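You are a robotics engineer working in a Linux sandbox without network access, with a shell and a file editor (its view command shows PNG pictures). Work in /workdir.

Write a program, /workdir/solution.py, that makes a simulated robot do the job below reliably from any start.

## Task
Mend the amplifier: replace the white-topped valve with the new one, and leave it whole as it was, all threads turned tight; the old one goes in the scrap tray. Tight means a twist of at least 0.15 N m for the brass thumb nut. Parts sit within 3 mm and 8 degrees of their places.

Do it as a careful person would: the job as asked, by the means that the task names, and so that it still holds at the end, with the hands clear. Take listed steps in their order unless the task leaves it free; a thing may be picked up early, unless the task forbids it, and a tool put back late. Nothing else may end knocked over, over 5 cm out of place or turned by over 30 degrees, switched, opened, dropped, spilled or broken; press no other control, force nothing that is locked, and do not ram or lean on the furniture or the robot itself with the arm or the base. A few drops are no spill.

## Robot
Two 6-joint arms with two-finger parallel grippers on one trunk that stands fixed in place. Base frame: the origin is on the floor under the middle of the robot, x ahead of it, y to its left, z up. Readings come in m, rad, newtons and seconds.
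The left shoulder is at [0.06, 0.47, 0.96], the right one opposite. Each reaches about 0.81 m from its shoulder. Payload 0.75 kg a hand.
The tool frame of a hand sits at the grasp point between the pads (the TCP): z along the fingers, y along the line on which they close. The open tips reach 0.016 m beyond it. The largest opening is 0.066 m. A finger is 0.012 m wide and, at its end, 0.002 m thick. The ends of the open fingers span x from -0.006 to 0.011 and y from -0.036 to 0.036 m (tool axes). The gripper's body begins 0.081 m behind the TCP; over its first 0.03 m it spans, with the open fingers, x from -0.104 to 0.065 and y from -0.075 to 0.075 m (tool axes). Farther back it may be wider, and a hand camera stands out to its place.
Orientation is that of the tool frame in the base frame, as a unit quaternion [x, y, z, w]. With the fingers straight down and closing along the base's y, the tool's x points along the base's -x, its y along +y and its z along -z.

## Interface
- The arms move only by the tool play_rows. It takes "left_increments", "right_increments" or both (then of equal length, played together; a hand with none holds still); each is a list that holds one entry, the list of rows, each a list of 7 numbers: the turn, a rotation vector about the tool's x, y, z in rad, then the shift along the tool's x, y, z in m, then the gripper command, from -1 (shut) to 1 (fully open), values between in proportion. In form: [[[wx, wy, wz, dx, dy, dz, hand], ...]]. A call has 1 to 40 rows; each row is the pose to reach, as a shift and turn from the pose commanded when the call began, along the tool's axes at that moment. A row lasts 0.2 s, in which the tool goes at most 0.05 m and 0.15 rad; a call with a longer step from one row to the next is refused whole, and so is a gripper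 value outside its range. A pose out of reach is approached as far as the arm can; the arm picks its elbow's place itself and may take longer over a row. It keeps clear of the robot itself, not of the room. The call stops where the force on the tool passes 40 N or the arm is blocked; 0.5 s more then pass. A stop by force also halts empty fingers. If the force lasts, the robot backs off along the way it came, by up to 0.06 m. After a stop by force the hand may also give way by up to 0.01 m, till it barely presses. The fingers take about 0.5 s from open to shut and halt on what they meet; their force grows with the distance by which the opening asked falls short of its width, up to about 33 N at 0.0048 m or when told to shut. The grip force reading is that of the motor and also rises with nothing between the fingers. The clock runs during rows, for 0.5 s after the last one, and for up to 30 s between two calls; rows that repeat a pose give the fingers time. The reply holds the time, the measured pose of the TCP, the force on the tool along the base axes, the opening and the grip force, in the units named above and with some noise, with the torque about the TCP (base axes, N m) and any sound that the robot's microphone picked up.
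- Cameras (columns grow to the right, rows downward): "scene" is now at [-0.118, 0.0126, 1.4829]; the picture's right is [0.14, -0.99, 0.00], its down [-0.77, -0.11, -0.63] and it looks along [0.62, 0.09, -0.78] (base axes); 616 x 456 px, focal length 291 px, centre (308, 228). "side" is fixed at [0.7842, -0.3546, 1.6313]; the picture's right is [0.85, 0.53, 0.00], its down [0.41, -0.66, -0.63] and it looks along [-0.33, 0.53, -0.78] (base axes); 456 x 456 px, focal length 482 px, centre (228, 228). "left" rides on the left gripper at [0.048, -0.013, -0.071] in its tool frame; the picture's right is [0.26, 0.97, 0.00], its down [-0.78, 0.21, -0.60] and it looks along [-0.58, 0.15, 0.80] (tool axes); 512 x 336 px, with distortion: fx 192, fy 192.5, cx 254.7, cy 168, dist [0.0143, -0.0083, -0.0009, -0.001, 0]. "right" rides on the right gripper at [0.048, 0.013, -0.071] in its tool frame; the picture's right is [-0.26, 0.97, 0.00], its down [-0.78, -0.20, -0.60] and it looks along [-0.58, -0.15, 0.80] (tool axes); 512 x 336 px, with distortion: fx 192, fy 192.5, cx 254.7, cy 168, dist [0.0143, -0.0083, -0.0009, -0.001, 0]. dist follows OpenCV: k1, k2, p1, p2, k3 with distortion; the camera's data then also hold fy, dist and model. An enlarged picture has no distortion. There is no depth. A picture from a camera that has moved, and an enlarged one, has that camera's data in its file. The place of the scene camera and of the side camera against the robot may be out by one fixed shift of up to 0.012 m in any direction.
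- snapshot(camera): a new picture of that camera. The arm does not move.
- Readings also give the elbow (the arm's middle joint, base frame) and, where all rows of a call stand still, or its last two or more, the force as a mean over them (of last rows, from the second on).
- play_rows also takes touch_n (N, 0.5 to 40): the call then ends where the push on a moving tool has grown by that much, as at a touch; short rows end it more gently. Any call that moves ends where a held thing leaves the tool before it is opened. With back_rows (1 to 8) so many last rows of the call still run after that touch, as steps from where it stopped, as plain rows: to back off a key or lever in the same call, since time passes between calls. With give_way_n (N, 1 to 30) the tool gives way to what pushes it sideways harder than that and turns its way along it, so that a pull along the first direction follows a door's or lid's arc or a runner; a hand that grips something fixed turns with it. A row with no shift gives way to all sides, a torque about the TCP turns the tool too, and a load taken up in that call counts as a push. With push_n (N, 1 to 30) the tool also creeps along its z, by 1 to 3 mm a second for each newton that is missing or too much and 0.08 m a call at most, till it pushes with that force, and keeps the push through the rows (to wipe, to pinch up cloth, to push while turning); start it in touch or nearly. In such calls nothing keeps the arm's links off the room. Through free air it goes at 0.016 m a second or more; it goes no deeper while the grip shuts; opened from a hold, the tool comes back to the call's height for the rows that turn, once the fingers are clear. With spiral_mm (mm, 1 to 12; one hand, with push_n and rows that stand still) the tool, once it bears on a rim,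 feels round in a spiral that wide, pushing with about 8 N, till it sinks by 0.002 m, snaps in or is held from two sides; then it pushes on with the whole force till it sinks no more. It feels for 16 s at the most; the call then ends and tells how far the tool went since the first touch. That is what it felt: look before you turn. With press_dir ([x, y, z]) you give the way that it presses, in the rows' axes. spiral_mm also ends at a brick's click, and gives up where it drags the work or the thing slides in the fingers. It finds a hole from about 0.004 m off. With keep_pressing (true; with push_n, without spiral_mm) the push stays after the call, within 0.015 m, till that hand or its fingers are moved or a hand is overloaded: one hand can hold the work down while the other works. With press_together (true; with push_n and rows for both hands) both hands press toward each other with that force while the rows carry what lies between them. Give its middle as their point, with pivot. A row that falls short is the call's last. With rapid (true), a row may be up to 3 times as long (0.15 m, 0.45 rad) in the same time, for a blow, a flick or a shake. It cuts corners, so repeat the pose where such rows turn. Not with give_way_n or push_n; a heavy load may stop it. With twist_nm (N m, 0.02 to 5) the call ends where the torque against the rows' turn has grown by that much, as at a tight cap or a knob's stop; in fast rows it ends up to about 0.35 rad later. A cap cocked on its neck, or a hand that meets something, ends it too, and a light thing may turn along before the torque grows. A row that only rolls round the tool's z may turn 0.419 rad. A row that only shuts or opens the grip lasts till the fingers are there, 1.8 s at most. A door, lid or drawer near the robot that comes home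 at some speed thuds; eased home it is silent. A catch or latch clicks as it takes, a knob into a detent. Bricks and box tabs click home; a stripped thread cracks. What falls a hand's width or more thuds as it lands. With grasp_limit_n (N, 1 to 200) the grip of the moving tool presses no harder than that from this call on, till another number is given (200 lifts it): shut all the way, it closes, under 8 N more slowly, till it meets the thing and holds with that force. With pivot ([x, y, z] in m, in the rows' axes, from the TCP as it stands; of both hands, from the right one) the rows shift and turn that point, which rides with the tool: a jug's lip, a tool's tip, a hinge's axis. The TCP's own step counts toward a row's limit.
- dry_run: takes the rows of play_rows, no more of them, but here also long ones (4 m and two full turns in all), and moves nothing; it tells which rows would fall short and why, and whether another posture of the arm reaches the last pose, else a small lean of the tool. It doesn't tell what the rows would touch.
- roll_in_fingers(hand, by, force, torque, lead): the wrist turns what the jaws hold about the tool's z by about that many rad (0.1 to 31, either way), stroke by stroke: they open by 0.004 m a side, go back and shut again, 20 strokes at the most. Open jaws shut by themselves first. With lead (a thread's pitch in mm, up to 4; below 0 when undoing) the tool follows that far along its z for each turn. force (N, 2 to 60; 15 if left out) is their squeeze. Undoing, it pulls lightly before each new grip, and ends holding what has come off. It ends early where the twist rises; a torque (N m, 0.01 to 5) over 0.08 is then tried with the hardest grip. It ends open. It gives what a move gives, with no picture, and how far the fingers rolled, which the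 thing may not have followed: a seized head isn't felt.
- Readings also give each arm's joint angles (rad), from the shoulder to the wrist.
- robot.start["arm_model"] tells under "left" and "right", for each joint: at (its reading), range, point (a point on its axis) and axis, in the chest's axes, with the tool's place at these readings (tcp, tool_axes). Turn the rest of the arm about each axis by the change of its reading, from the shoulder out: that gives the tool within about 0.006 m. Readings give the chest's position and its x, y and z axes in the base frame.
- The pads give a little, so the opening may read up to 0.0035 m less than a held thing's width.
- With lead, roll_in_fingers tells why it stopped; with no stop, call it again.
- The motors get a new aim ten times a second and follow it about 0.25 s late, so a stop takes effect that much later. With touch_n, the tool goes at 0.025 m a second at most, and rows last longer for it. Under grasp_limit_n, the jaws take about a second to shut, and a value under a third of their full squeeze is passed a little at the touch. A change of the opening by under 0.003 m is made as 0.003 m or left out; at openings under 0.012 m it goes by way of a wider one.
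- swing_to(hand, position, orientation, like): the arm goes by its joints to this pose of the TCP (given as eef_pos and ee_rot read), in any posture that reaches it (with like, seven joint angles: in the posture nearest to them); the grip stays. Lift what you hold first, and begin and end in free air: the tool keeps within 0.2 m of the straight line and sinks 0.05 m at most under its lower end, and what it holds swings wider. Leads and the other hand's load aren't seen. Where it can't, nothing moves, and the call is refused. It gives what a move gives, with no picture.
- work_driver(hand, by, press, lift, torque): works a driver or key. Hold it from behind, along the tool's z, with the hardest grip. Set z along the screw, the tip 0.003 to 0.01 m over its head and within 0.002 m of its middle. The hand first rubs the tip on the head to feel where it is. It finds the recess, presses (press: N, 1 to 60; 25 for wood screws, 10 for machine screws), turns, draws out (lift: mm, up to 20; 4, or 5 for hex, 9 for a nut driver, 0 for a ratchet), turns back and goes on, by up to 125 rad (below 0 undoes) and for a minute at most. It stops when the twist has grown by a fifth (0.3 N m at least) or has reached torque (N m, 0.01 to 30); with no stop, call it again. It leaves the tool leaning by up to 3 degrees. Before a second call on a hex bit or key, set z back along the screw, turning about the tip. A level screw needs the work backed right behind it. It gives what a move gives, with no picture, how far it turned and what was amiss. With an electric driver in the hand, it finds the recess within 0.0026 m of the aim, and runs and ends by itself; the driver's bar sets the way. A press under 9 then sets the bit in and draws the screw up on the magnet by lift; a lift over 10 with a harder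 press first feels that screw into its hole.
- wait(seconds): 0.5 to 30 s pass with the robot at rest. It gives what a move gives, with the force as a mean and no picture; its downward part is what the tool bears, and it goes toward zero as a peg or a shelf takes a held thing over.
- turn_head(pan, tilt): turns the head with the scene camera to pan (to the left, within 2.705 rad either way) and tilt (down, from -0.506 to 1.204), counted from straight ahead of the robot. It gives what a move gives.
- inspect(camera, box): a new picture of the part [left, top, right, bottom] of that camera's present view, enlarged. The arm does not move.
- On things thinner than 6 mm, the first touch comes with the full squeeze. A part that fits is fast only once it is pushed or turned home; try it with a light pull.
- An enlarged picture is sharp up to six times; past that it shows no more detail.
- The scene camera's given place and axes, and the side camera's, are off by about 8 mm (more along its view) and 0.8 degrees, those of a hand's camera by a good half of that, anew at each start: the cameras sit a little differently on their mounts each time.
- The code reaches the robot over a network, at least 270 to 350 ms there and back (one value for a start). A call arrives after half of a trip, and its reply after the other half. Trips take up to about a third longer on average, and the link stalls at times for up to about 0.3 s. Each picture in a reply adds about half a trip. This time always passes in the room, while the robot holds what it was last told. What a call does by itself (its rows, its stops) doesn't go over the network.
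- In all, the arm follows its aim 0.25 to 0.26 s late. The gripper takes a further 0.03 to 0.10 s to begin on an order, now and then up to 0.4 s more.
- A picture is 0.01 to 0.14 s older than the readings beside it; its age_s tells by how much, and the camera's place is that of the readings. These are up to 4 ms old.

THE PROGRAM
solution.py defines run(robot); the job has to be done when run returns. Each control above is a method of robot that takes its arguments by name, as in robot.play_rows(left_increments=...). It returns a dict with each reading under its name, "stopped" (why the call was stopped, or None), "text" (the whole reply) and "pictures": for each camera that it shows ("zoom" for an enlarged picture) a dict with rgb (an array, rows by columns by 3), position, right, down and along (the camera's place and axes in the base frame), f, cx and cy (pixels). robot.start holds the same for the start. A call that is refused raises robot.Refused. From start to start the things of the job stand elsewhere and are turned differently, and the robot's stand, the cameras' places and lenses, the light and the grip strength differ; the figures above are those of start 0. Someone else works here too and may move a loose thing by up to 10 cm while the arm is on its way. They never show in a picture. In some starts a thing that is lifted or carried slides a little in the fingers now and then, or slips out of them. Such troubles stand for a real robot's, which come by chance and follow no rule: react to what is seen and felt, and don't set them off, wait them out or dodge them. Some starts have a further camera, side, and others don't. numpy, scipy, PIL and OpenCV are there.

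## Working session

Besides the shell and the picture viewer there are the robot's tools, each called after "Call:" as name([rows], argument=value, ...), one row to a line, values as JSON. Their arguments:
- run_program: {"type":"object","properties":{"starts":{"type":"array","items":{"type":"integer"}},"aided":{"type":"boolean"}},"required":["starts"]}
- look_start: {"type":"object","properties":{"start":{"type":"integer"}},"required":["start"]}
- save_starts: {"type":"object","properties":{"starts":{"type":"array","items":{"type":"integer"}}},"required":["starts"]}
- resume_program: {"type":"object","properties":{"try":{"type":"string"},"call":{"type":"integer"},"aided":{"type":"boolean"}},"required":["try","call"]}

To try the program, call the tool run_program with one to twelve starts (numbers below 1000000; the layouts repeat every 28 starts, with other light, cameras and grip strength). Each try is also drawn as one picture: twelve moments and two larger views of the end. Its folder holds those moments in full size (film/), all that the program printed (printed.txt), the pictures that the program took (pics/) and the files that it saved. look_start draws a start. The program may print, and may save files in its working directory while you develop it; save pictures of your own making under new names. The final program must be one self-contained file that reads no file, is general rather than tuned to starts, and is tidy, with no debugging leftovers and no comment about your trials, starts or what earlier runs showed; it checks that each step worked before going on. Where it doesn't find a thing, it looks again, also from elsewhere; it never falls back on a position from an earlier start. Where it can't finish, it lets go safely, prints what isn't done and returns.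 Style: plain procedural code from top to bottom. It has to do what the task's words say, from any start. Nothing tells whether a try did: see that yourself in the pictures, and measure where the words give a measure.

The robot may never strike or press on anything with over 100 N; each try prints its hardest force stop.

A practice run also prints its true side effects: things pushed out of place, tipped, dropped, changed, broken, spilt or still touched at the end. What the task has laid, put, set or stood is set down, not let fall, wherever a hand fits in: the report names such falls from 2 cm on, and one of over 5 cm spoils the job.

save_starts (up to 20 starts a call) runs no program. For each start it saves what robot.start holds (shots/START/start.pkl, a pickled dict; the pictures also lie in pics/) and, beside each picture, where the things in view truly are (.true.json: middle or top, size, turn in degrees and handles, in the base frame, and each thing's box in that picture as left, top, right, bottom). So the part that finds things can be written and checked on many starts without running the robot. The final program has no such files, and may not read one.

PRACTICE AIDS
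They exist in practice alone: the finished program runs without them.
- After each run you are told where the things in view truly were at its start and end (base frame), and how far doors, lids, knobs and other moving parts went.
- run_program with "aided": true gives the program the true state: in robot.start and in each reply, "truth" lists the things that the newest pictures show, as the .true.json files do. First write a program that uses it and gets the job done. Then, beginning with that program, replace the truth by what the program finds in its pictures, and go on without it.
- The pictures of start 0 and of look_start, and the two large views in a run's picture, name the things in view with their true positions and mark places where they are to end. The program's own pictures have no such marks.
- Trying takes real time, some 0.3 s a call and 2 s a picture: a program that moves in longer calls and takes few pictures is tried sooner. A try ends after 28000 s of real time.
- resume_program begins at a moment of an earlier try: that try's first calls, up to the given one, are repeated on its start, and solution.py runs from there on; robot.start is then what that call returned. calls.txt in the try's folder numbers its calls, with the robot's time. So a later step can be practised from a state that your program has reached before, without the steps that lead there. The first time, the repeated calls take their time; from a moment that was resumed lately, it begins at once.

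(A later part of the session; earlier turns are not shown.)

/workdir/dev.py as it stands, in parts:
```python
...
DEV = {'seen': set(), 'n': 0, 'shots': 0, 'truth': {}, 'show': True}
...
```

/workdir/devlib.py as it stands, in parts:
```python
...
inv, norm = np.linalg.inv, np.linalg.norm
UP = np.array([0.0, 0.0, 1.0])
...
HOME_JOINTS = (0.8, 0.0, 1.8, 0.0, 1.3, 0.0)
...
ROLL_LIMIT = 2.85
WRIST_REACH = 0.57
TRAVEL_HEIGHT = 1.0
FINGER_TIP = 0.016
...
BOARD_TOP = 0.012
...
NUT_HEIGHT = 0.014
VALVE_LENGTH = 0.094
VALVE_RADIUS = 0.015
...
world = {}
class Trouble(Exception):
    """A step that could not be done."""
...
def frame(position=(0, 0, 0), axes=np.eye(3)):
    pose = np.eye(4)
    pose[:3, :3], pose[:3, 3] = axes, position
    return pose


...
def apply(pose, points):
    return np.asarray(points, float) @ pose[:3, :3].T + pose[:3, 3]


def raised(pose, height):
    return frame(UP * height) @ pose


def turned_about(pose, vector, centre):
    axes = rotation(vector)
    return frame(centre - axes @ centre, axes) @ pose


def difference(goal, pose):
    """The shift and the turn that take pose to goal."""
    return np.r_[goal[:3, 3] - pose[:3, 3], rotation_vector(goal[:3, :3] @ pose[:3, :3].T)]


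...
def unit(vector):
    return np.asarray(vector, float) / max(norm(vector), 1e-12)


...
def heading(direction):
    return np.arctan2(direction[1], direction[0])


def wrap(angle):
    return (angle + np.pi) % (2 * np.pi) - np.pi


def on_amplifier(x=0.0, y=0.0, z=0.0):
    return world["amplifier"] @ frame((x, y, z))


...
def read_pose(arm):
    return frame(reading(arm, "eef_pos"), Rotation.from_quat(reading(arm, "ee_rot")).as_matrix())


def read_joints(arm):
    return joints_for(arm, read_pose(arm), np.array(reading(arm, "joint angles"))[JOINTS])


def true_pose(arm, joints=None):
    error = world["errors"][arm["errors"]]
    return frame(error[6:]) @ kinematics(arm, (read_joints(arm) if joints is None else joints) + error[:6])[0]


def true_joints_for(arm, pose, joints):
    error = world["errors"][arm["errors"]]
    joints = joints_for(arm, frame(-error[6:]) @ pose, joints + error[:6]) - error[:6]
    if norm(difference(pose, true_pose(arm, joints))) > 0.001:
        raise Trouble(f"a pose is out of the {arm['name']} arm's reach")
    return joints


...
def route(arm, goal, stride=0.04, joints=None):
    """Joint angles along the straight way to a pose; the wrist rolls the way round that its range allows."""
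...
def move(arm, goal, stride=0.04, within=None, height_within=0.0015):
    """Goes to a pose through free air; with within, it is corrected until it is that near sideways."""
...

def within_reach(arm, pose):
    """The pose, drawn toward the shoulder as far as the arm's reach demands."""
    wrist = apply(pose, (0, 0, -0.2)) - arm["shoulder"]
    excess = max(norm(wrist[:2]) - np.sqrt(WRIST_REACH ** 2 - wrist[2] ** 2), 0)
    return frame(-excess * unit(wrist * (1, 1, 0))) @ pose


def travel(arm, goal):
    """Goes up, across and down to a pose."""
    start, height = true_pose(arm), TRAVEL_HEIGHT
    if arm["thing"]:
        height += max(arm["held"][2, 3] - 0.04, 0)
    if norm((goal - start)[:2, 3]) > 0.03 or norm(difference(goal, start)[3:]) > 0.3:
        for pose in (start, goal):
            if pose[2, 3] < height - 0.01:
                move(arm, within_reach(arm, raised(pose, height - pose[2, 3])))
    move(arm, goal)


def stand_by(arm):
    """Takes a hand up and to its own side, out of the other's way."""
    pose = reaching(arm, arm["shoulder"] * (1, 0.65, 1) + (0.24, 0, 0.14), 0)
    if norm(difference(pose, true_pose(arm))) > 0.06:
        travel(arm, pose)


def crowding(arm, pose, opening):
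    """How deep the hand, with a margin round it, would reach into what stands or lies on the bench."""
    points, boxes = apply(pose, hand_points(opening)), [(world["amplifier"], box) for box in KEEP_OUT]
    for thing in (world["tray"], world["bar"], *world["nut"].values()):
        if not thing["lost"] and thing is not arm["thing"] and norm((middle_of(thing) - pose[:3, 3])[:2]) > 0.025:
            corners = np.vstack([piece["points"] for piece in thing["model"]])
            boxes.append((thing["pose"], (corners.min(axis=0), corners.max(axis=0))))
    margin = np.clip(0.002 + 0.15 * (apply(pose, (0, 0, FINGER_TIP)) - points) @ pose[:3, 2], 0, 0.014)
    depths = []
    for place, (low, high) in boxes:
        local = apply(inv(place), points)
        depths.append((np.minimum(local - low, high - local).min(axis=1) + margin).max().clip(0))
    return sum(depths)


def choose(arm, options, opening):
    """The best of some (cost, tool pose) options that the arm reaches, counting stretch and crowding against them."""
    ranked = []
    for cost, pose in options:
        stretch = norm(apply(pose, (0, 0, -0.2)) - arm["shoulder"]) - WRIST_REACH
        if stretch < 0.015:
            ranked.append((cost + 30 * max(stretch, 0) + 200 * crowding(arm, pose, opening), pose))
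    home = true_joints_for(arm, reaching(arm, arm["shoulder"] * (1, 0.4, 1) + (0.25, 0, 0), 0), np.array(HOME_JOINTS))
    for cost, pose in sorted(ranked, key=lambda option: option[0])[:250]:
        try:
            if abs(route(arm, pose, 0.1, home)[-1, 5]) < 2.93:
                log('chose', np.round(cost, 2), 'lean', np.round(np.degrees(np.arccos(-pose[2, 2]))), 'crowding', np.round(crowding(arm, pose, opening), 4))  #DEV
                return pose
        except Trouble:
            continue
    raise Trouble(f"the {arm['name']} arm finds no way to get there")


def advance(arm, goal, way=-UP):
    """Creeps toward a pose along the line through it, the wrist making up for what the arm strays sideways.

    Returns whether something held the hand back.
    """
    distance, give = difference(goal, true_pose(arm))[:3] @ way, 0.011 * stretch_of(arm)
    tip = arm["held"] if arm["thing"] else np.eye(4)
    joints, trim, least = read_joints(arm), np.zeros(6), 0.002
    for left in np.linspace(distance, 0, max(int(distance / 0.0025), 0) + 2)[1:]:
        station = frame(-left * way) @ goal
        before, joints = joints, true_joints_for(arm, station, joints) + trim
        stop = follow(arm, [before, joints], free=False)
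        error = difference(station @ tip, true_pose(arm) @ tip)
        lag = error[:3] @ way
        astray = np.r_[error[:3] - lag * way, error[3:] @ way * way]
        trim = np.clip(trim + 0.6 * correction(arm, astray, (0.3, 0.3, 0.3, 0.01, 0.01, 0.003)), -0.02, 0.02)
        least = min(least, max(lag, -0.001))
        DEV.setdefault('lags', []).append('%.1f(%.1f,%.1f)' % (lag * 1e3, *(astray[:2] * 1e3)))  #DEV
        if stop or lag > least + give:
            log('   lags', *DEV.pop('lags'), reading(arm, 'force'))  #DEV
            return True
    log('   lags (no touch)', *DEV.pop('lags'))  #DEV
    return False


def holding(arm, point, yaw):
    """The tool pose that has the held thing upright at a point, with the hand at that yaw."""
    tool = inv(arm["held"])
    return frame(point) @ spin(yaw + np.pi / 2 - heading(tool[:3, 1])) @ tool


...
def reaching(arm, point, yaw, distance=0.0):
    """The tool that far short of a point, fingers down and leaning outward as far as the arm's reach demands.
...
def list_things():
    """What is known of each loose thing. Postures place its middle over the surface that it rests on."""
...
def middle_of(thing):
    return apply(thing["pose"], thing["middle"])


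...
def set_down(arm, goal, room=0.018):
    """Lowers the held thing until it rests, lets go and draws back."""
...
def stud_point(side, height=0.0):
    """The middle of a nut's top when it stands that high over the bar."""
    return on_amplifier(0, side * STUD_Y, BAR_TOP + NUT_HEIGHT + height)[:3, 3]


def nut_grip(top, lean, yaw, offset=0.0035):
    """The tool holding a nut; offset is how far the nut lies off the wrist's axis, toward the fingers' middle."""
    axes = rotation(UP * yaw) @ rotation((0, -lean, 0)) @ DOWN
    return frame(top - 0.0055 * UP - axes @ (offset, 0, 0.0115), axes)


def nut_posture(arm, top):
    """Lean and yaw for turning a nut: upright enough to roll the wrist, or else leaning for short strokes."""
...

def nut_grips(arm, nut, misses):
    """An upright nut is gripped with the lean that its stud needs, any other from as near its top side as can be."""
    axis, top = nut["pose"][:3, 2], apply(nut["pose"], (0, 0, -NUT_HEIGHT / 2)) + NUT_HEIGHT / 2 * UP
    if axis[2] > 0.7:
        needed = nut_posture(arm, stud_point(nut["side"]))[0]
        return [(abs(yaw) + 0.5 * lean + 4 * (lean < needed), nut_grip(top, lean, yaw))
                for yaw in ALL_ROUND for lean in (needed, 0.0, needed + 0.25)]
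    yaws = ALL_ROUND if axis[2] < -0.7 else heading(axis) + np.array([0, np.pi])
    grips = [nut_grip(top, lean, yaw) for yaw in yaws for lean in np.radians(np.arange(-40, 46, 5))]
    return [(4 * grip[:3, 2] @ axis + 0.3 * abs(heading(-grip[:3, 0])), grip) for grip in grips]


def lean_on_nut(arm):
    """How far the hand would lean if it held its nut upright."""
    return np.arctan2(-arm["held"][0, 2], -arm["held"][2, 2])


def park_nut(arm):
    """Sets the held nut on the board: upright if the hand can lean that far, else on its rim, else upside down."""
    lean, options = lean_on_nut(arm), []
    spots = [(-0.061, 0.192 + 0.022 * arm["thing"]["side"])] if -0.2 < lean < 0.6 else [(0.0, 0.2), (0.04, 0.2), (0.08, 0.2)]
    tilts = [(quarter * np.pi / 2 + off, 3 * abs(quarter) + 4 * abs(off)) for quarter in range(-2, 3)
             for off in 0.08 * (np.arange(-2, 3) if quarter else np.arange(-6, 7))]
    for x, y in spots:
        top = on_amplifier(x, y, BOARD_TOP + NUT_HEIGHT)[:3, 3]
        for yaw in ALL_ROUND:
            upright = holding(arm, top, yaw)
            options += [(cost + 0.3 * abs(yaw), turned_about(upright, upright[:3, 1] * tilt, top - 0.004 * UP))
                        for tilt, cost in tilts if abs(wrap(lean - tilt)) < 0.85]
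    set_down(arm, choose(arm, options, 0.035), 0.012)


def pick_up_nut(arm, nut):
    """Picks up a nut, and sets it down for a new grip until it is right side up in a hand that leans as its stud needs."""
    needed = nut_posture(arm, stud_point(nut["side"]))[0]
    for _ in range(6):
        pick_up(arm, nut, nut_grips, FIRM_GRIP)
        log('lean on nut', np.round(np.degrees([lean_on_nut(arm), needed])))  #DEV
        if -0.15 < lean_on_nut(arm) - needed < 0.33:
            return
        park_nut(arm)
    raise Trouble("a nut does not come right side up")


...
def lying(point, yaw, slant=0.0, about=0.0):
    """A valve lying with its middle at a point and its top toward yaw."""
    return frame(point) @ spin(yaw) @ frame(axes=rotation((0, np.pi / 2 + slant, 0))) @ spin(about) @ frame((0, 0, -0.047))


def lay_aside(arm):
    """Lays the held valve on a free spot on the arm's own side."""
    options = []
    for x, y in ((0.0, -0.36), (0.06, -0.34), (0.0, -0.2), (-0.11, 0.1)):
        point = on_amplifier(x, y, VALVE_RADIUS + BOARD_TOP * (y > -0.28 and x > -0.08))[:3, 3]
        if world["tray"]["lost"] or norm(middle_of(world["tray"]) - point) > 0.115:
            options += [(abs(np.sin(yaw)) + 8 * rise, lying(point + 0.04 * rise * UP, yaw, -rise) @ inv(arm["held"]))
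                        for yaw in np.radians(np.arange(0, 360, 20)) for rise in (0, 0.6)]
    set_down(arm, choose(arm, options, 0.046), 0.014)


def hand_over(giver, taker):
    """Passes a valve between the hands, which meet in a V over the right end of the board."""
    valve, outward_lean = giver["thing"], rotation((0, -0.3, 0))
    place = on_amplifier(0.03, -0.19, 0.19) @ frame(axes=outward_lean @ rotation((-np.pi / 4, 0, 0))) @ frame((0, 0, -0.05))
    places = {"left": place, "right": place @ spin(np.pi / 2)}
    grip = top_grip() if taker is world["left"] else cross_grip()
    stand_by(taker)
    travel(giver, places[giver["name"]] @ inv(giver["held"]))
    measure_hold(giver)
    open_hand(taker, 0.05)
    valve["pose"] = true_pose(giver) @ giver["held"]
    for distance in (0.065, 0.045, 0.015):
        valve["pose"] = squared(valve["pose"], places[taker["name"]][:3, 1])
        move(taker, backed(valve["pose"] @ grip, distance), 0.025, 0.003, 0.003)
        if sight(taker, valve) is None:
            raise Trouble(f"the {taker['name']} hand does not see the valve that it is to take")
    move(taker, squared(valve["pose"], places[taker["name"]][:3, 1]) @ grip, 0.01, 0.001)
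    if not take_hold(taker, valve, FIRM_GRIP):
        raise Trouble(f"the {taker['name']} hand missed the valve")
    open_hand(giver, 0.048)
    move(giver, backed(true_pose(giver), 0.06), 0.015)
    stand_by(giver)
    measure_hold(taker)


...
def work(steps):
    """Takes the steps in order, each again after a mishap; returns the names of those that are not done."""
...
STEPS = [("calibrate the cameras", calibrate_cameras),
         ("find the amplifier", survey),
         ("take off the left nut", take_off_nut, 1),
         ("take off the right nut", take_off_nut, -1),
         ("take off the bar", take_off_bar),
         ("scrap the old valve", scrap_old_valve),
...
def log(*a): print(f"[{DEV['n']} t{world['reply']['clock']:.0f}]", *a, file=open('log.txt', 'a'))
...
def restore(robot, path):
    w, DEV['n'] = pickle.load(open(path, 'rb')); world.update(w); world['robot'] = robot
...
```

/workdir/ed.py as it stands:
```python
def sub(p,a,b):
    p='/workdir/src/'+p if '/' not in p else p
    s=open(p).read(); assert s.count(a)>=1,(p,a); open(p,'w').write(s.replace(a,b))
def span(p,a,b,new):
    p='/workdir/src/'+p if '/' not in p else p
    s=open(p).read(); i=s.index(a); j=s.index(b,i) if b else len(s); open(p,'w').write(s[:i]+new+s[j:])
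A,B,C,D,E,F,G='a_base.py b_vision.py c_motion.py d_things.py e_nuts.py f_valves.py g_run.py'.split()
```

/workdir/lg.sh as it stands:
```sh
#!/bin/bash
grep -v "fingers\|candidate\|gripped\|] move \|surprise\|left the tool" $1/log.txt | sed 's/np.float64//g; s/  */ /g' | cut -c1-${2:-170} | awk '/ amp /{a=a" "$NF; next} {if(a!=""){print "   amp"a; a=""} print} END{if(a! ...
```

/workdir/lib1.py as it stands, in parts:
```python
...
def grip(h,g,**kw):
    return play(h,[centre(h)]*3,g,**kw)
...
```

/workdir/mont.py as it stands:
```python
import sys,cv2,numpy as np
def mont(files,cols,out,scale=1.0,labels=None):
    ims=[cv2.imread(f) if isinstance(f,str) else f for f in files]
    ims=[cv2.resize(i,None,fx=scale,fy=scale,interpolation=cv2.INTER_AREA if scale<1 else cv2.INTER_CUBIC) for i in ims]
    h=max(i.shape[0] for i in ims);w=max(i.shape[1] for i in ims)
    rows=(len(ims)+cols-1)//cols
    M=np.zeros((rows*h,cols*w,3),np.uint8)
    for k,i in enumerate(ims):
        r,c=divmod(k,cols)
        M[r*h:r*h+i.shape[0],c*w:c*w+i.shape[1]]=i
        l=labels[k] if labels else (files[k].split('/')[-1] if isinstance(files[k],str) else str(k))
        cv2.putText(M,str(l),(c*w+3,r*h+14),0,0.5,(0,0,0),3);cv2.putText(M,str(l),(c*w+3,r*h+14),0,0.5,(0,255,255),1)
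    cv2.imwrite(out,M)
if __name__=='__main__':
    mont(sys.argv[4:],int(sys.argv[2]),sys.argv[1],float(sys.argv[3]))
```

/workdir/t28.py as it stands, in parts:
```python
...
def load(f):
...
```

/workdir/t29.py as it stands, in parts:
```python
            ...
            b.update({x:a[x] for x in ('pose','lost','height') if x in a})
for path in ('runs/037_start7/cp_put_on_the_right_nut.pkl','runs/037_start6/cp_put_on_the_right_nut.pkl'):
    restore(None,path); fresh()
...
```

```bash
cd /workdir; cat > /tmp/p.py <<'EOF'
from ed import *
span(E,'def nut_grips','def pick_up_nut','''def nut_grips(arm, nut, misses):
    """An upright nut is gripped with the lean that its stud needs, any other from as near its top side as can be."""
    axis, top = nut["pose"][:3, 2], apply(nut["pose"], (0, 0, -NUT_HEIGHT / 2)) + NUT_HEIGHT / 2 * UP
    if axis[2] > 0.9:
        needed = nut_posture(arm, stud_point(nut["side"]))[0]
        return [(abs(yaw) + 0.5 * lean + 4 * (lean < needed), nut_grip(top, lean, yaw))
                for yaw in ALL_ROUND for lean in (needed, 0.0, needed + 0.25)]
    yaws = ALL_ROUND if axis[2] < -0.9 else heading(axis) + np.array([0, np.pi])
    grips = [nut_grip(top, lean, yaw) for yaw in yaws for lean in np.radians(np.arange(-40, 46, 5))]
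    return [(4 * grip[:3, 2] @ axis + 0.2 * grip[0, 0], grip) for grip in grips]


def lean_on_nut(arm):
    """How far the hand would lean if it held its nut upright."""
    return np.arctan2(-arm["held"][0, 2], -arm["held"][2, 2])


def park_nut(arm):
    """Sets the held nut on the board: upright if the hand can lean that far, else on its rim, else upside down.

    On its rim, it is the easier to right the more its top faces the robot.
    """
    lean, options = lean_on_nut(arm), []
    if -0.2 < lean < 0.6:
        spots = [(-0.061, 0.192 + 0.022 * arm["thing"]["side"])]
    else:
        spots = [(x, 0.193) for x in (-0.04, -0.015, 0.01, 0.035)]
    tilts = [(quarter * np.pi / 2 + off, 4 * abs(quarter) + 4 * abs(off)) for quarter in range(-2, 3)
             for off in 0.08 * (np.arange(-2, 3) if quarter else np.arange(-6, 7))]
    for x, y in spots:
        top = on_amplifier(x, y, BOARD_TOP + NUT_HEIGHT)[:3, 3]
        for yaw in ALL_ROUND:
            upright = holding(arm, top, yaw)
            for tilt, cost in tilts:
                cost += 5 * x + 0.1 * abs(yaw) + abs(np.sin(yaw)) + np.sin(tilt) * np.cos(yaw)
                if abs(wrap(lean - tilt)) < 0.85:
                    options.append((cost, turned_about(upright, upright[:3, 1] * tilt, top - 0.004 * UP)))
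    set_down(arm, choose(arm, options, 0.035), 0.012)


''')
EOF
python3 /tmp/p.py; python3 build.py lib; sed -i "s#'runs/037_start6/cp_put_on_the_right_nut.pkl')#'runs/037_start6/cp_put_on_the_right_nut.pkl','runs/037_start15/cp_put_on_the_bar.pkl','runs/034_start2/cp_put_on_the_bar.pkl','runs/037_start22/cp_take_off_the_right_nut.pkl')#" t29.py; python3 t29.py | grep -v "^[0-9]"
```

```text
runs/037_start7/cp_put_on_the_right_nut.pkl [0.3848 0.1916 0.7806]
    chose 2.71 lean 45.0 crowding 0.0
  pick tool z [ 0.61  0.35 -0.71] lean on nut -135.0 0.3
    chose 5.11 lean 45.0 crowding 0.0
  set down tool z [ 0.71 -0.   -0.71] nut axis [ 1. -0.  0.] at [-0.036  0.193  0.022]
    chose -1.87 lean 25.0 crowding 0.0
  pick tool z [-0.42  0.   -0.91] lean on nut 65.0 0.0
    chose 1.52 lean 47.0 crowding 0.0
  set down tool z [ 0.73  0.   -0.69] nut axis [ 0.31 -0.    0.95] at [-0.014  0.193  0.026]
    chose 0.0 lean 0.0 crowding 0.0
  pick tool z [ 0.  0. -1.] lean on nut -0.0 0.1
runs/037_start6/cp_put_on_the_right_nut.pkl [0.3814 0.038  0.7795]
    chose 2.69 lean 45.0 crowding 0.0
  pick tool z [ 0.71  0.   -0.71] lean on nut -135.0 0.3
    chose 5.11 lean 45.0 crowding 0.0
  set down tool z [ 0.71  0.   -0.71] nut axis [ 1.  0. -0.] at [-0.036  0.193  0.022]
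    chose -1.21 lean 25.0 crowding 0.0033
  pick tool z [-0.42 -0.   -0.91] lean on nut 65.0 0.0
    chose 1.67 lean 47.0 crowding 0.0
  set down tool z [ 0.7   0.19 -0.69] nut axis [0.3  0.08 0.95] at [-0.039  0.193  0.026]
    chose 0.39 lean 14.0 crowding 0.0
  pick tool z [ 0.24  0.06 -0.97] lean on nut 14.0 0.1
runs/037_start15/cp_put_on_the_bar.pkl [0.3803 0.1387 0.779 ]
    chose 2.69 lean 45.0 crowding 0.0
  pick tool z [ 0.68  0.18 -0.71] lean on nut -135.0 0.3
    chose 5.11 lean 45.0 crowding 0.0
  set down tool z [ 0.71 -0.   -0.71] nut axis [ 1.  0. -0.] at [-0.036  0.193  0.022]
    chose -1.12 lean 25.0 crowding 0.0037
  pick tool z [-0.42 -0.   -0.91] lean on nut 65.0 0.0
    chose 1.67 lean 47.0 crowding 0.0
  set down tool z [ 0.7   0.19 -0.69] nut axis [0.3  0.08 0.95] at [-0.039  0.193  0.026]
    chose 0.39 lean 14.0 crowding 0.0
  pick tool z [ 0.24  0.06 -0.97] lean on nut 14.0 0.1
runs/034_start2/cp_put_on_the_bar.pkl [0.4788 0.1408 0.7795]
    chose 2.69 lean 45.0 crowding 0.0
  pick tool z [ 0.71  0.   -0.71] lean on nut -135.0 0.3
    chose 5.36 lean 36.0 crowding 0.0095
  set down tool z [-0.59  0.   -0.81] nut axis [-0.99  0.   -0.16] at [-0.044  0.193  0.021]
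    chose -2.54 lean 40.0 crowding 0.0009
  pick tool z [ 0.64 -0.   -0.77] lean on nut -50.0 0.0
    chose 1.16 lean 41.0 crowding 0.0
  set down tool z [ 0.65  0.   -0.76] nut axis [0.16 0.   0.99] at [0.011 0.193 0.026]
    chose 0.12 lean 14.0 crowding 0.0
  pick tool z [ 0.25  0.   -0.97] lean on nut 14.0 0.1
runs/037_start22/cp_take_off_the_right_nut.pkl [0.3295 0.1375 0.7794]
    chose 2.92 lean 40.0 crowding 0.0
  pick tool z [ 0.62  0.17 -0.77] lean on nut -140.0 0.3
    chose 5.49 lean 45.0 crowding 0.0003
  set down tool z [ 0.71  0.   -0.7 ] nut axis [ 1.    0.   -0.08] at [-0.036  0.193  0.022]
    chose -1.29 lean 25.0 crowding 0.0029
  pick tool z [-0.42 -0.   -0.91] lean on nut 65.0 0.0
    chose 1.79 lean 47.0 crowding 0.0
  set down tool z [ 0.7   0.19 -0.69] nut axis [0.3  0.08 0.95] at [-0.014  0.193  0.026]
    chose 0.0 lean 0.0 crowding 0.0
  pick tool z [ 0.  0. -1.] lean on nut 0.0 0.0
```

```bash
cd /workdir; cat > t30.py <<'EOF'
from devlib import *
import devlib
devlib.log=lambda *a: print('   ',*a)
restore(None,'runs/037_start22/cp_newright.pkl')
arm=world['right']; print(arm['held'].round(3), world['amplifier'][:3,3], world['tray']['lost'], apply(inv(world['amplifier']),middle_of(world['tray'])), world['tray']['pose'][:3,0])
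def fake(arm,goal,room):
    p=goal@arm['held']; print('  set down tool z',goal[:3,2].round(2),'axis',p[:3,2].round(2),'at',apply(inv(world['amplifier']),p[:3,3]).round(3))
devlib.set_down=fake
lay_aside(arm)
EOF
python3 t30.py; ./lg.sh runs/037_start22 200 | grep -v "CHECKPOINT\|^   amp" | sed 's/([-0-9.]*,[-0-9.]*)//g' | awk '/STEP fit the new/{f=1} f' | head -30; python3 - <<'EOF'
import pickle
L=pickle.load(open('/workdir/lay.pkl','rb'))
print(type(L), (list(L.items())[0] if isinstance(L,dict) else L[0]))
EOF
```

```text
[[-0.606  0.006 -0.795  0.03 ]
 [-0.     1.     0.007  0.   ]
 [ 0.795  0.004 -0.606  0.028]
 [ 0.     0.     0.     1.   ]] [0.3296 0.1376 0.7796] False [ 0.0217 -0.2962  0.0392] [-0.9962 -0.0844 -0.0214]
[223 t440] STEP fit the new valve
[224 t445] chose 0.0 lean 1.0 crowding 0.0
[228 t449] checked new valve 0.44 [ 0.463 -0.041 0.742]
[229 t449] checked new valve 0.42 [ 0.371 -0.175 0.804]
[230 t449] checked new valve 0.38 [ 0.352 -0.14 0.839]
[231 t449] checked new valve 0.96 [ 0.412 -0.077 0.847]
[231 t449] whiteness 0.33
[231 t449] chose 0.0 lean 2.0 crowding 0.0
[233 t468] sight new valve 0.9 [ 1.1 -0.2 0.2 0.1 -0. -0.6]
[233 t468] chose 1.69 lean 52.0 crowding 0.0
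[237 t476] sight new valve 0.87 [ 1.1 -1.2 -5.5 -1.1 0.1 1.5]
[242 t482] sight new valve 0.81 [ 0.1 -0. 0.1 0. 0.2 -0.8]
[249 t495] lags (no touch) -0.1 0.2 0.5 0.6 0.5
[250 t497] took new valve 0.0301
[252 t498] hold new valve 0.76 [-0.9 -0.8 0.2 0.7 0.4 0.6] at [30.4 0. 27.9] [-0.795 0.007 -0.606]
[252 t498] TROUBLE fit_new_valve the right arm finds no way to get there
[252 t498] STEP fit the new valve
[252 t498] TROUBLE fit_new_valve the right arm finds no way to get there
[252 t498] STEP fit the new valve
[252 t498] TROUBLE fit_new_valve the right arm finds no way to get there
[252 t498] TROUBLE empty_hand the right arm finds no way to get there
[265 t518] lags 0.9 1.8 1.1 0.1 0.8 0.4 0.2 -0.1 0.6 0.4 2.4 4.7 7.1 [
<class 'dict'> (0, {'B': [0.43, 0.14, 0.928], 'V': {'name': 'valve', 'centre': [0.563, -0.112, 0.806], 'size': [0.032, 0.032, 0.094], 'yaw': -53.0, 'tilt': 90, 'foot_top_z': [0.783, 0.829], 'box': [173, 371, 227, 392]}, 'Y': {'name': 'scrap tray', 'centre': [0.4, -0.07, 0.807], 'size': [0.13, 0.075, 0.03], 'yaw': -90.0, 'tilt': 0, 'foot_top_z': [0.792, 0.822], 'box': [104, 283, 177, 358]}})Traceback (most recent call last):
  File "/workdir/t30.py", line 9, in <module>
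    lay_aside(arm)
    ~~~~~~~~~^^^^^
  File "/workdir/devlib.py", line 1461, in lay_aside
    set_down(arm, choose(arm, options, 0.046), 0.014)
                  ~~~~~~^^^^^^^^^^^^^^^^^^^^^
  File "/workdir/devlib.py", line 694, in choose
    raise Trouble(f"the {arm['name']} arm finds no way to get there")
devlib.Trouble: the right arm finds no way to get there
```

View /workdir/runs/037_start22/film.png

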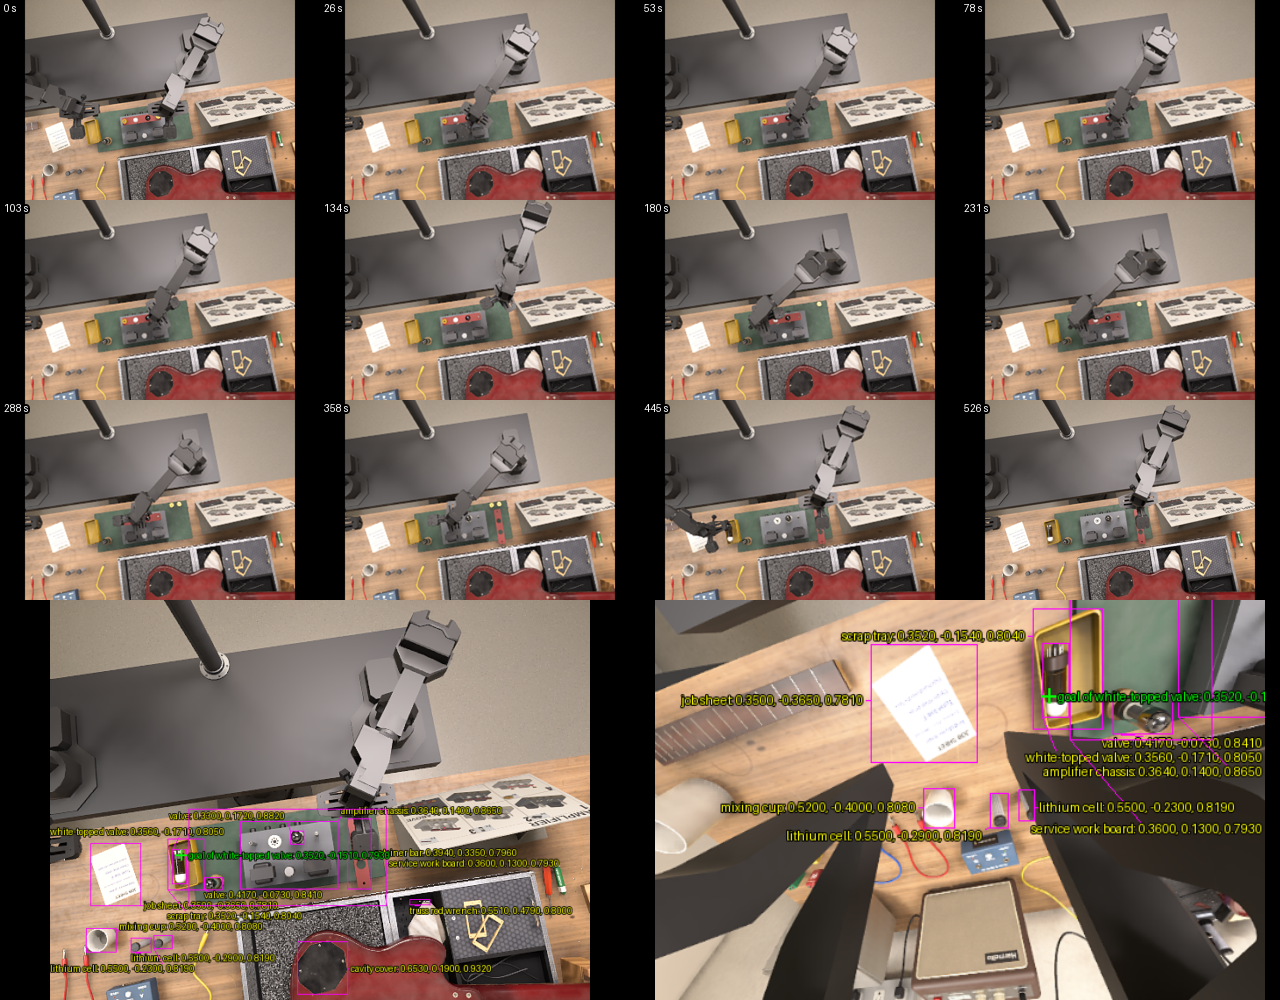

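```bash
cd /workdir; cat > /tmp/p.py <<'EOF'
from ed import *
span(F,'def lay_aside','def hand_over','''def lay_aside(arm):
    """Lays the held valve down to the right of the chassis, clear of the tray."""
    options = []
    for y in (-0.17, -0.2, -0.23, -0.33, -0.36, -0.39):
        point = on_amplifier(-0.01, y, VALVE_RADIUS + BOARD_TOP * (y > -0.28))[:3, 3]
        for yaw in ALL_ROUND[np.abs(np.sin(ALL_ROUND)) < 0.6]:
            for rise in (0, 0.1, 0.2):
                pose = lying(point + 0.04 * rise * UP, yaw, -rise)
                line = apply(inv(world["tray"]["pose"]) @ pose, np.outer((0, 0.5, 1), UP * VALVE_LENGTH))
                if (np.abs(line[:, :2]) > (0.095, 0.07)).any(axis=1).all():
                    options.append((abs(np.sin(yaw)) + 8 * rise - 2 * y, pose @ inv(arm["held"])))
    set_down(arm, choose(arm, options, 0.046), 0.014)


''')
EOF
python3 /tmp/p.py; python3 build.py lib; python3 t30.py
cat >> dev.py <<'EOF'

def fresh():
    old = {k: world[k] for k in ('nut', 'bar', 'tray', 'old valve', 'new valve')}
    list_things()
    for k, o in old.items():
        for a, b in ([(o[s], world['nut'][s]) for s in (-1, 1)] if k == 'nut' else [(o, world[k])]):
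            b.update({x: a[x] for x in ('pose', 'lost', 'height') if x in a})
            for arm in (world['left'], world['right']):
                if arm['thing'] is a: arm['thing'] = b
EOF
grep -n "SAID\|TROUBLE" runs/037_start7/log.txt | head -5 | cut -c1-250; sed -n 515,523p runs/037_start7/calls.txt | cut -c1-150
cat > e13.py <<'EOF'
def run(robot):
    restore(robot, '/workdir/runs/037_start7/cp_put_on_the_right_nut.pkl'); fresh()
    DEV['n'] = 521; world['reply'] = robot.start
    arm, nut = world['left'], world['nut'][1]
    arm['aim'] = read_pose(arm); arm['grip'] = -1.0; nut['lost'] = True
    work(STEPS[9:])
EOF
python3 build.py e13.py
```

```text
[[-0.606  0.006 -0.795  0.03 ]
 [-0.     1.     0.007  0.   ]
 [ 0.795  0.004 -0.606  0.028]
 [ 0.     0.     0.     1.   ]] [0.3296 0.1376 0.7796] False [ 0.0217 -0.2962  0.0392] [-0.9962 -0.0844 -0.0214]
    chose 0.4 lean 37.0 crowding 0.0
  set down tool z [ 0.61 -0.   -0.8 ] axis [-1. -0.  0.] at [ 0.037 -0.2    0.027]
31:[55 t111] SAID left stopped in row 7 (left hand): the held thing left the tool; the commanded pose is now the measured one :: stopped in row 7 (left hand): the held thing left the tool; the commanded pose is now the measured one
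51:[121 t249] SAID left stopped in row 6 (left hand): the held thing left the tool; the commanded pose is now the measured one :: stopped in row 6 (left hand): the held thing left the tool; the commanded pose is now the measured one
92:[198 t376] SAID left None :: heard: pop
160:[313 t594] SAID left None :: heard: snap
213:[410 t734] SAID left stopped in row 7 (left hand): the held thing left the tool; the commanded pose is now the measured one :: stopped in row 7 (left hand): the held thing left the tool; the commanded pose is now the measured one
515 916.5 s play_rows
516 917.7 s play_rows
517 919.5 s play_rows
518 921.3 s play_rows
519 921.6 s inspect
520 924.1 s play_rows
521 925.6 s play_rows
522 927.4 s play_rows
523 928.8 s play_rows
```

Call:
resume_program(try="037_start7", call=521, aided=true)

```text
start 7: the program ran to its end; ended at 959 s after 20 calls; force stops 0; side effects: none; picture: runs/039_start7/film.png
truly, at the start (base frame, m): retainer bar middle [0.38, 0.19, 0.928], turned -90.0 degrees; valve middle [0.38, 0.222, 0.882], turned -90.0 degrees; valve middle [0.489, 0.003, 0.807], turned -39.0 degrees; brass thumb nut middle [0.38, 0.275, 0.939], turned -90.0 degrees; brass thumb nut middle [0.38, 0.105, 0.939], turned -90.0 degrees; white-topped valve middle [0.38, 0.158, 0.882], turned -90.0 degrees; scrap top [0.378, -0.041, 0.796], turned -179.0 degrees; amplifier chassis middle [0.414, 0.19, 0.865], turned -90.0 degrees; practice fretboard middle [0.325, -0.6, 0.79], turned -88.0 degrees; service work board middle [0.41, 0.18, 0.793], turned -90.0 degrees; job sheet middle [0.4, -0.315, 0.781], its own corners [[0.316, -0.282, 0.78], [0.341, -0.384, 0.781], [0.484, -0.348, 0.78], [0.459, -0.246, 0.78]], 100%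 lying open
truly, at the end (base frame, m): retainer bar middle [0.381, 0.189, 0.928], turned -90.0 degrees; valve middle [0.38, 0.222, 0.882], turned -90.0 degrees; valve middle [0.38, 0.158, 0.882], turned 84.0 degrees; brass thumb nut middle [0.278, 0.39, 0.787], turned 64.0 degrees; brass thumb nut middle [0.38, 0.105, 0.939], turned -100.0 degrees; white-topped valve middle [0.381, -0.036, 0.812], turned -87.0 degrees; scrap top [0.379, -0.041, 0.796], turned -179.0 degrees; job sheet middle [0.4, -0.315, 0.781], its own corners [[0.316, -0.282, 0.78], [0.341, -0.384, 0.781], [0.484, -0.348, 0.78], [0.459, -0.246, 0.78]], 100% lying open; amplifier chassis middle [0.414, 0.19, 0.865], turned -90.0 degrees; amplifier leaflet middle [0.417, 0.734, 0.913], turned -89.0 degrees; service work board middle [0.41, 0.18, 0.793], turned -90.0 degrees; mixing cup middle [0.57, -0.35, 0.808], turned -90.0 degrees; scrap tray middle [0.379, -0.041, 0.807], turned -179.0 degrees; lithium cell middle [0.6, -0.24, 0.819], turned 30.0 degrees; practice fretboard middle [0.325, -0.6, 0.79], turned -88.0 degrees; lithium cell middle [0.6, -0.18, 0.819], turned -10.0 degrees
put on the left nut: a pose is beyond the left arm's joints
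put on the left nut: a pose is beyond the left arm's joints
put on the left nut: a pose is beyond the left arm's joints
put on the left nut: a pose is beyond the left arm's joints
```

```bash
cd /workdir; ./lg.sh runs/039_start7 200 | grep -v "CHECKPOINT\|^   amp" | sed 's/([-0-9.]*,[-0-9.]*)//g' | head -30
```

```text
[521 t926] STEP put on the left nut
[522 t927] chose 0.0 lean 0.0 crowding 0.0
[526 t931] checked nut 0.91 [0.283 0.392 0.783]
[526 t931] chose 0.0 lean 0.0 crowding 0.0
[528 t936] sight nut 0.97 [-0.3 0.1 0.4 -0.1 0.4 -0.1]
[528 t936] chose 2.69 lean 45.0 crowding 0.0
[530 t941] TROUBLE put_on_nut a pose is beyond the left arm's joints
[532 t944] STEP put on the left nut
[532 t944] chose 2.69 lean 45.0 crowding 0.0
[533 t946] TROUBLE put_on_nut a pose is beyond the left arm's joints
[535 t949] STEP put on the left nut
[535 t949] chose 2.69 lean 45.0 crowding 0.0
[536 t951] TROUBLE put_on_nut a pose is beyond the left arm's joints
[538 t954] STEP put on the left nut
[538 t954] chose 2.69 lean 45.0 crowding 0.0
[539 t956] TROUBLE put_on_nut a pose is beyond the left arm's joints
```

```bash
cd /workdir; cat > /tmp/p.py <<'EOF'
from ed import *
span(C,'def within_reach','def stand_by','''def within_reach(arm, pose):
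    """The pose, shifted toward or away from the shoulder as far as the arm's reach demands."""
    wrist = apply(pose, (0, 0, -0.2)) - arm["shoulder"]
    radius = np.clip(norm(wrist[:2]), WRIST_NEAREST, np.sqrt(WRIST_REACH ** 2 - wrist[2] ** 2))
    return frame((radius - norm(wrist[:2])) * unit(wrist * (1, 1, 0))) @ pose


def aloft(arm, pose):
    """The pose, raised to the height at which the hand and its load travel."""
    height = TRAVEL_HEIGHT + (max(arm["held"][2, 3] - 0.04, 0) if arm["thing"] else 0)
    return within_reach(arm, raised(pose, height - pose[2, 3])) if pose[2, 3] < height - 0.01 else pose


def home_pose(arm):
    return reaching(arm, arm["shoulder"] * (1, 0.5, 1) + (0.26, 0, 0.1), 0)


def passable(arm, joints, *poses):
    """Whether the arm can go from these joint angles through the poses in turn."""
    try:
        for pose in poses:
            joints = route(arm, pose, 0.1, joints)[-1]
    except Trouble:
        return False
    return abs(joints[5]) < 2.93


def travel(arm, goal):
    """Goes up, across and down to a pose, by way of the home pose if the straight way is barred."""
    start = true_pose(arm)
    if norm((goal - start)[:2, 3]) > 0.03 or norm(difference(goal, start)[3:]) > 0.3:
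        stations = [aloft(arm, start), aloft(arm, goal)]
        if not passable(arm, read_joints(arm), *stations, goal):
            log('via home')  #DEV
            stations.insert(1, home_pose(arm))
        for pose in stations:
            if pose is not start and pose is not goal:
                move(arm, pose)
    move(arm, goal)


''')
span(C,'def choose','def advance','''def choose(arm, options, opening):
    """The best of some (cost, tool pose) options that the arm reaches, counting strain and crowding against them."""
    ranked = []
    for cost, pose in options:
        wrist = apply(pose, (0, 0, -0.2)) - arm["shoulder"]
        strain = max(norm(wrist) - WRIST_REACH, WRIST_NEAREST - norm(wrist[:2]), 0)
        if strain < 0.015:
            ranked.append((cost + 30 * strain + 200 * crowding(arm, pose, opening), pose))
    home = true_joints_for(arm, home_pose(arm), np.array(HOME_JOINTS))
    for cost, pose in sorted(ranked, key=lambda option: option[0])[:250]:
        if passable(arm, home, aloft(arm, pose), pose):
            log('chose', np.round(cost, 2), 'lean', np.round(np.degrees(np.arccos(np.clip(-pose[2, 2], -1, 1)))), 'crowding', np.round(crowding(arm, pose, opening), 4))  #DEV
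            return pose
    raise Trouble(f"the {arm['name']} arm finds no way to get there")


''')
sub(A,'WRIST_REACH = 0.57\n','WRIST_NEAREST, WRIST_REACH = 0.18, 0.57\n')
EOF
python3 /tmp/p.py; python3 build.py lib; python3 t29.py | grep -v "^[0-9]"; python3 t30.py | tail -2
```

```text
runs/037_start7/cp_put_on_the_right_nut.pkl [0.3848 0.1916 0.7806]
    chose 2.71 lean 45.0 crowding 0.0
  pick tool z [ 0.61  0.35 -0.71] lean on nut -135.0 0.3
    chose 5.31 lean 45.0 crowding 0.0
  set down tool z [ 0.68  0.18 -0.71] nut axis [0.97 0.26 0.  ] at [-0.036  0.194  0.022]
    chose 0.34 lean 5.0 crowding 0.0009
  pick tool z [ 0.08  0.02 -1.  ] lean on nut 95.0 0.0
    chose 3.44 lean 0.0 crowding 0.0
  set down tool z [-0.01 -0.   -1.  ] nut axis [-1.   -0.   -0.08] at [-0.044  0.193  0.022]
    chose -2.6 lean 40.0 crowding 0.0
  pick tool z [ 0.64  0.   -0.77] lean on nut -50.0 0.0
    chose 1.04 lean 41.0 crowding 0.0
  set down tool z [ 0.65 -0.   -0.76] nut axis [0.16 0.   0.99] at [-0.014  0.193  0.026]
    chose 0.0 lean 0.0 crowding 0.0
  pick tool z [ 0.  0. -1.] lean on nut -0.0 0.1
runs/037_start6/cp_put_on_the_right_nut.pkl [0.3814 0.038  0.7795]
    chose 2.69 lean 45.0 crowding 0.0
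  pick tool z [ 0.71  0.   -0.71] lean on nut -135.0 0.3
    chose 5.11 lean 45.0 crowding 0.0
  set down tool z [ 0.71  0.   -0.71] nut axis [ 1.  0. -0.] at [-0.036  0.193  0.022]
    chose -1.21 lean 25.0 crowding 0.0033
  pick tool z [-0.42 -0.   -0.91] lean on nut 65.0 0.0
    chose 1.67 lean 47.0 crowding 0.0
  set down tool z [ 0.7   0.19 -0.69] nut axis [0.3  0.08 0.95] at [-0.039  0.193  0.026]
    chose 0.39 lean 14.0 crowding 0.0
  pick tool z [ 0.24  0.06 -0.97] lean on nut 14.0 0.1
runs/037_start15/cp_put_on_the_bar.pkl [0.3803 0.1387 0.779 ]
    chose 2.69 lean 45.0 crowding 0.0
  pick tool z [ 0.68  0.18 -0.71] lean on nut -135.0 0.3
    chose 5.11 lean 45.0 crowding 0.0
  set down tool z [ 0.71 -0.   -0.71] nut axis [ 1.  0. -0.] at [-0.036  0.193  0.022]
    chose -1.12 lean 25.0 crowding 0.0037
  pick tool z [-0.42 -0.   -0.91] lean on nut 65.0 0.0
    chose 1.67 lean 47.0 crowding 0.0
  set down tool z [ 0.7   0.19 -0.69] nut axis [0.3  0.08 0.95] at [-0.039  0.193  0.026]
    chose 0.39 lean 14.0 crowding 0.0
  pick tool z [ 0.24  0.06 -0.97] lean on nut 14.0 0.1
runs/034_start2/cp_put_on_the_bar.pkl [0.4788 0.1408 0.7795]
    chose 2.69 lean 45.0 crowding 0.0
  pick tool z [ 0.71  0.   -0.71] lean on nut -135.0 0.3
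    chose 5.36 lean 36.0 crowding 0.0095
  set down tool z [-0.59  0.   -0.81] nut axis [-0.99  0.   -0.16] at [-0.044  0.193  0.021]
    chose -2.54 lean 40.0 crowding 0.0009
  pick tool z [ 0.64 -0.   -0.77] lean on nut -50.0 0.0
    chose 1.16 lean 41.0 crowding 0.0
  set down tool z [ 0.65  0.   -0.76] nut axis [0.16 0.   0.99] at [0.011 0.193 0.026]
    chose 0.12 lean 14.0 crowding 0.0
  pick tool z [ 0.25  0.   -0.97] lean on nut 14.0 0.1
runs/037_start22/cp_take_off_the_right_nut.pkl [0.3295 0.1375 0.7794]
    chose 2.93 lean 40.0 crowding 0.0
  pick tool z [ 0.56  0.32 -0.77] lean on nut -140.0 0.2
    chose 5.68 lean 45.0 crowding 0.0003
  set down tool z [ 0.69  0.18 -0.7 ] nut axis [ 0.96  0.26 -0.08] at [-0.036  0.194  0.022]
    chose 0.34 lean 5.0 crowding 0.0009
  pick tool z [ 0.08  0.02 -1.  ] lean on nut 95.0 0.0
    chose 3.11 lean 5.0 crowding 0.0
  set down tool z [-0.09  0.   -1.  ] nut axis [-1. -0. -0.] at [-0.044  0.193  0.022]
    chose -2.23 lean 35.0 crowding 0.0011
  pick tool z [ 0.57  0.   -0.82] lean on nut -55.0 0.0
    chose 1.51 lean 41.0 crowding 0.0
  set down tool z [ 0.66  0.   -0.75] nut axis [0.24 0.   0.97] at [-0.014  0.193  0.026]
    chose 0.0 lean 0.0 crowding 0.0
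  pick tool z [ 0.  0. -1.] lean on nut -0.0 0.0
    chose 0.4 lean 37.0 crowding 0.0
  set down tool z [ 0.61 -0.   -0.8 ] axis [-1. -0.  0.] at [ 0.037 -0.2    0.027]
```

```bash
cd /workdir; python3 build.py e13.py
```

```text
(no output)
```

Call:
resume_program(try="037_start7", call=521, aided=true)

```text
start 7: the program ran to its end; ended at 1334 s after 234 calls; force stops 0; side effects: none; picture: runs/040_start7/film.png
truly, at the start (base frame, m): retainer bar middle [0.38, 0.19, 0.928], turned -90.0 degrees; valve middle [0.38, 0.222, 0.882], turned -90.0 degrees; valve middle [0.489, 0.003, 0.807], turned -39.0 degrees; brass thumb nut middle [0.38, 0.275, 0.939], turned -90.0 degrees; brass thumb nut middle [0.38, 0.105, 0.939], turned -90.0 degrees; white-topped valve middle [0.38, 0.158, 0.882], turned -90.0 degrees; scrap top [0.378, -0.041, 0.796], turned -179.0 degrees; amplifier chassis middle [0.414, 0.19, 0.865], turned -90.0 degrees; practice fretboard middle [0.325, -0.6, 0.79], turned -88.0 degrees; service work board middle [0.41, 0.18, 0.793], turned -90.0 degrees; job sheet middle [0.4, -0.315, 0.781], its own corners [[0.316, -0.282, 0.78], [0.341, -0.384, 0.781], [0.484, -0.348, 0.78], [0.459, -0.246, 0.78]], 100% lying open
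truly, at the end (base frame, m): retainer bar middle [0.381, 0.189, 0.928], turned -90.0 degrees; valve middle [0.38, 0.222, 0.882], turned -90.0 degrees; valve middle [0.381, 0.158, 0.882], turned 84.0 degrees; brass thumb nut middle [0.38, 0.275, 0.939], turned -18.0 degrees; brass thumb nut middle [0.381, 0.105, 0.939], turned -100.0 degrees; white-topped valve middle [0.381, -0.036, 0.812], turned -87.0 degrees; scrap top [0.379, -0.041, 0.796], turned -179.0 degrees; amplifier chassis middle [0.414, 0.19, 0.865], turned -90.0 degrees; service work board middle [0.411, 0.18, 0.793], turned -90.0 degrees; scrap tray middle [0.379, -0.041, 0.807], turned -179.0 degrees; job sheet middle [0.4, -0.315, 0.781], its own corners [[0.316, -0.282, 0.78], [0.341, -0.384, 0.781], [0.484, -0.348, 0.78], [0.459, -0.246, 0.78]], 100% lying open; yellow guitar plug middle [0.609, -0.075, 0.787], turned 62.0 degrees; cavity cover middle [0.703, 0.24, 0.932], turned -90.0 degrees; lithium cell middle [0.6, -0.18, 0.819], turned -10.0 degrees; mixing cup middle [0.57, -0.35, 0.808], turned -90.0 degrees; lithium cell middle [0.6, -0.24, 0.819], turned 30.0 degrees
```

```bash
cd /workdir; ./lg.sh runs/040_start7 200 | grep -v "CHECKPOINT\|^   amp" | sed 's/([-0-9.]*,[-0-9.]*)//g' | head -70; python3 mont.py v/m.png 5 0.36 $(ls runs/040_start7/f0*.jpg | head -45 | awk 'NR%2==1 || NR>40' | head -25)
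```

```text
[521 t926] STEP put on the left nut
[522 t927] chose 0.0 lean 0.0 crowding 0.0
[526 t931] checked nut 0.9 [0.283 0.393 0.783]
[526 t931] chose 0.0 lean 0.0 crowding 0.0
[528 t936] sight nut 0.97 [ 0.1 -0.1 0.4 -0.2 0.1 0.1]
[528 t936] chose 2.74 lean 45.0 crowding 0.0
[533 t946] sight nut 0.72 [-0.9 -1.1 1.1 -0.6 -0. -4.3]
[541 t957] sight nut 0.68 [ 0.3 0.2 0.2 0.1 -0.3 -0.9]
[550 t970] lags (no touch) -0.4 0.4 0.2 -0.2 0.3
[551 t972] took nut 0.0241
[553 t974] hold nut 0.82 [-0.4 0.1 -0.7 -1.5 -0.3 -1.9] at [11.3 0. 16. ] [ 0.701 -0.002 0.713]
[553 t974] lean on nut [-135. 0.]
[553 t974] chose 5.56 lean 41.0 crowding 0.0
[562 t996] lags 1.0 0.2 1.6 2.6 4.7 [-6.5, 1.9, 19.1]
[564 t999] chose -0.64 lean 10.0 crowding 0.0
[569 t1011] sight nut 0.71 [-0.4 0.5 1.3 0.5 -3.9 -0.3]
[572 t1016] sight nut 0.8 [-0.4 0. -0.3 -2.5 -0.3 -0.1]
[581 t1028] lags (no touch) -0.2 0.0 -0.8 -0.3 -0.7
[582 t1030] took nut 0.0223
[584 t1032] hold nut 0.78 [ 0. 0.2 -0.2 -0.3 -0.3 0.2] at [-4.3 -0. 11. ] [-0.993 -0.002 -0.115]
[584 t1032] lean on nut [83. 0.]
[584 t1032] chose 3.11 lean 7.0 crowding 0.0
[593 t1052] lags 0.2 0.6 0.6 2.6 4.3 [-6.2, 1.9, 22.0]
[595 t1055] chose -2.57 lean 40.0 crowding 0.0
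[600 t1067] sight nut 0.82 [ 0.1 -0.4 -1.4 -1.7 -0.4 -0.3]
[604 t1073] sight nut 0.78 [-0.2 -0. 0.4 1.6 -0.2 0. ]
[610 t1082] lags (no touch) -0.1 -0.1 -1.4 -1.4 -1.2
[611 t1084] took nut 0.0223
[613 t1086] hold nut 0.82 [-0.5 -1.6 -1.1 2.2 -0.2 -2.1] at [10.1 0.1 5.5] [ 0.772 -0.003 -0.636]
[613 t1086] lean on nut [-51. 0.]
[613 t1086] chose 1.16 lean 41.0 crowding 0.0006
[620 t1104] lags -1.7 -0.1 2.2 [-7.1, 2.0, 12.8]
[622 t1107] chose 0.03 lean 0.0 crowding 0.0002
[627 t1119] sight nut 0.95 [-1.4 1.1 -3.1 -0. -9.4 0.6]
[631 t1124] sight nut 0.93 [ 0.4 -0.2 0. 0.1 -0.1 0.2]
[643 t1140] lags (no touch) -0.7 -0.6 -1.1 -1.2 -0.7
[644 t1142] took nut 0.0223
[646 t1144] hold nut 0.92 [-0.3 3.7 -0.3 -0.4 0.3 -0.8] at [3.2 0.2 4.6] [-0.155 -0.001 -0.988]
[646 t1144] lean on nut [9. 0.]
[652 t1152] hold nut 0.86 [ 0. -0. 0. -0.1 0.2 -0.3] at [3.2 0.2 4.6] [-0.159 -0.002 -0.987]
[662 t1166] lags 0.0 0.2 0.7 1.2 0.7 2.8 4.9 [-5.2, 2.8, 18.8]
[662 t1166] on stud [-0.2 0.9 5.2]
[666 t1177] comes along? 25.0 0.0
[708 t1268] friction 0.012186128878159237
[722 t1288] felt [0. 0.06 0.09 0.07 0.07 0.03 0.09 0.02 0.1 0.01 0.12 0.13 0.06 0.07] 0.0238
[739 t1314] felt [ 0. -0. 0.04 0.04 0.04 0.06 0.06 0.1 0.24 0.21 0.26 0.31 0.29 0.34] 0.0238
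[741 t1317] STEP check the whole
[748 t1323] sight nut 0.9 [ 0.2 -0. -0.8 -0.1 -0.5 -0.3]
[755 t1332] sight nut 0.85 [-0.7 0.6 -0.7 -0.7 -0.4 1.3]
```

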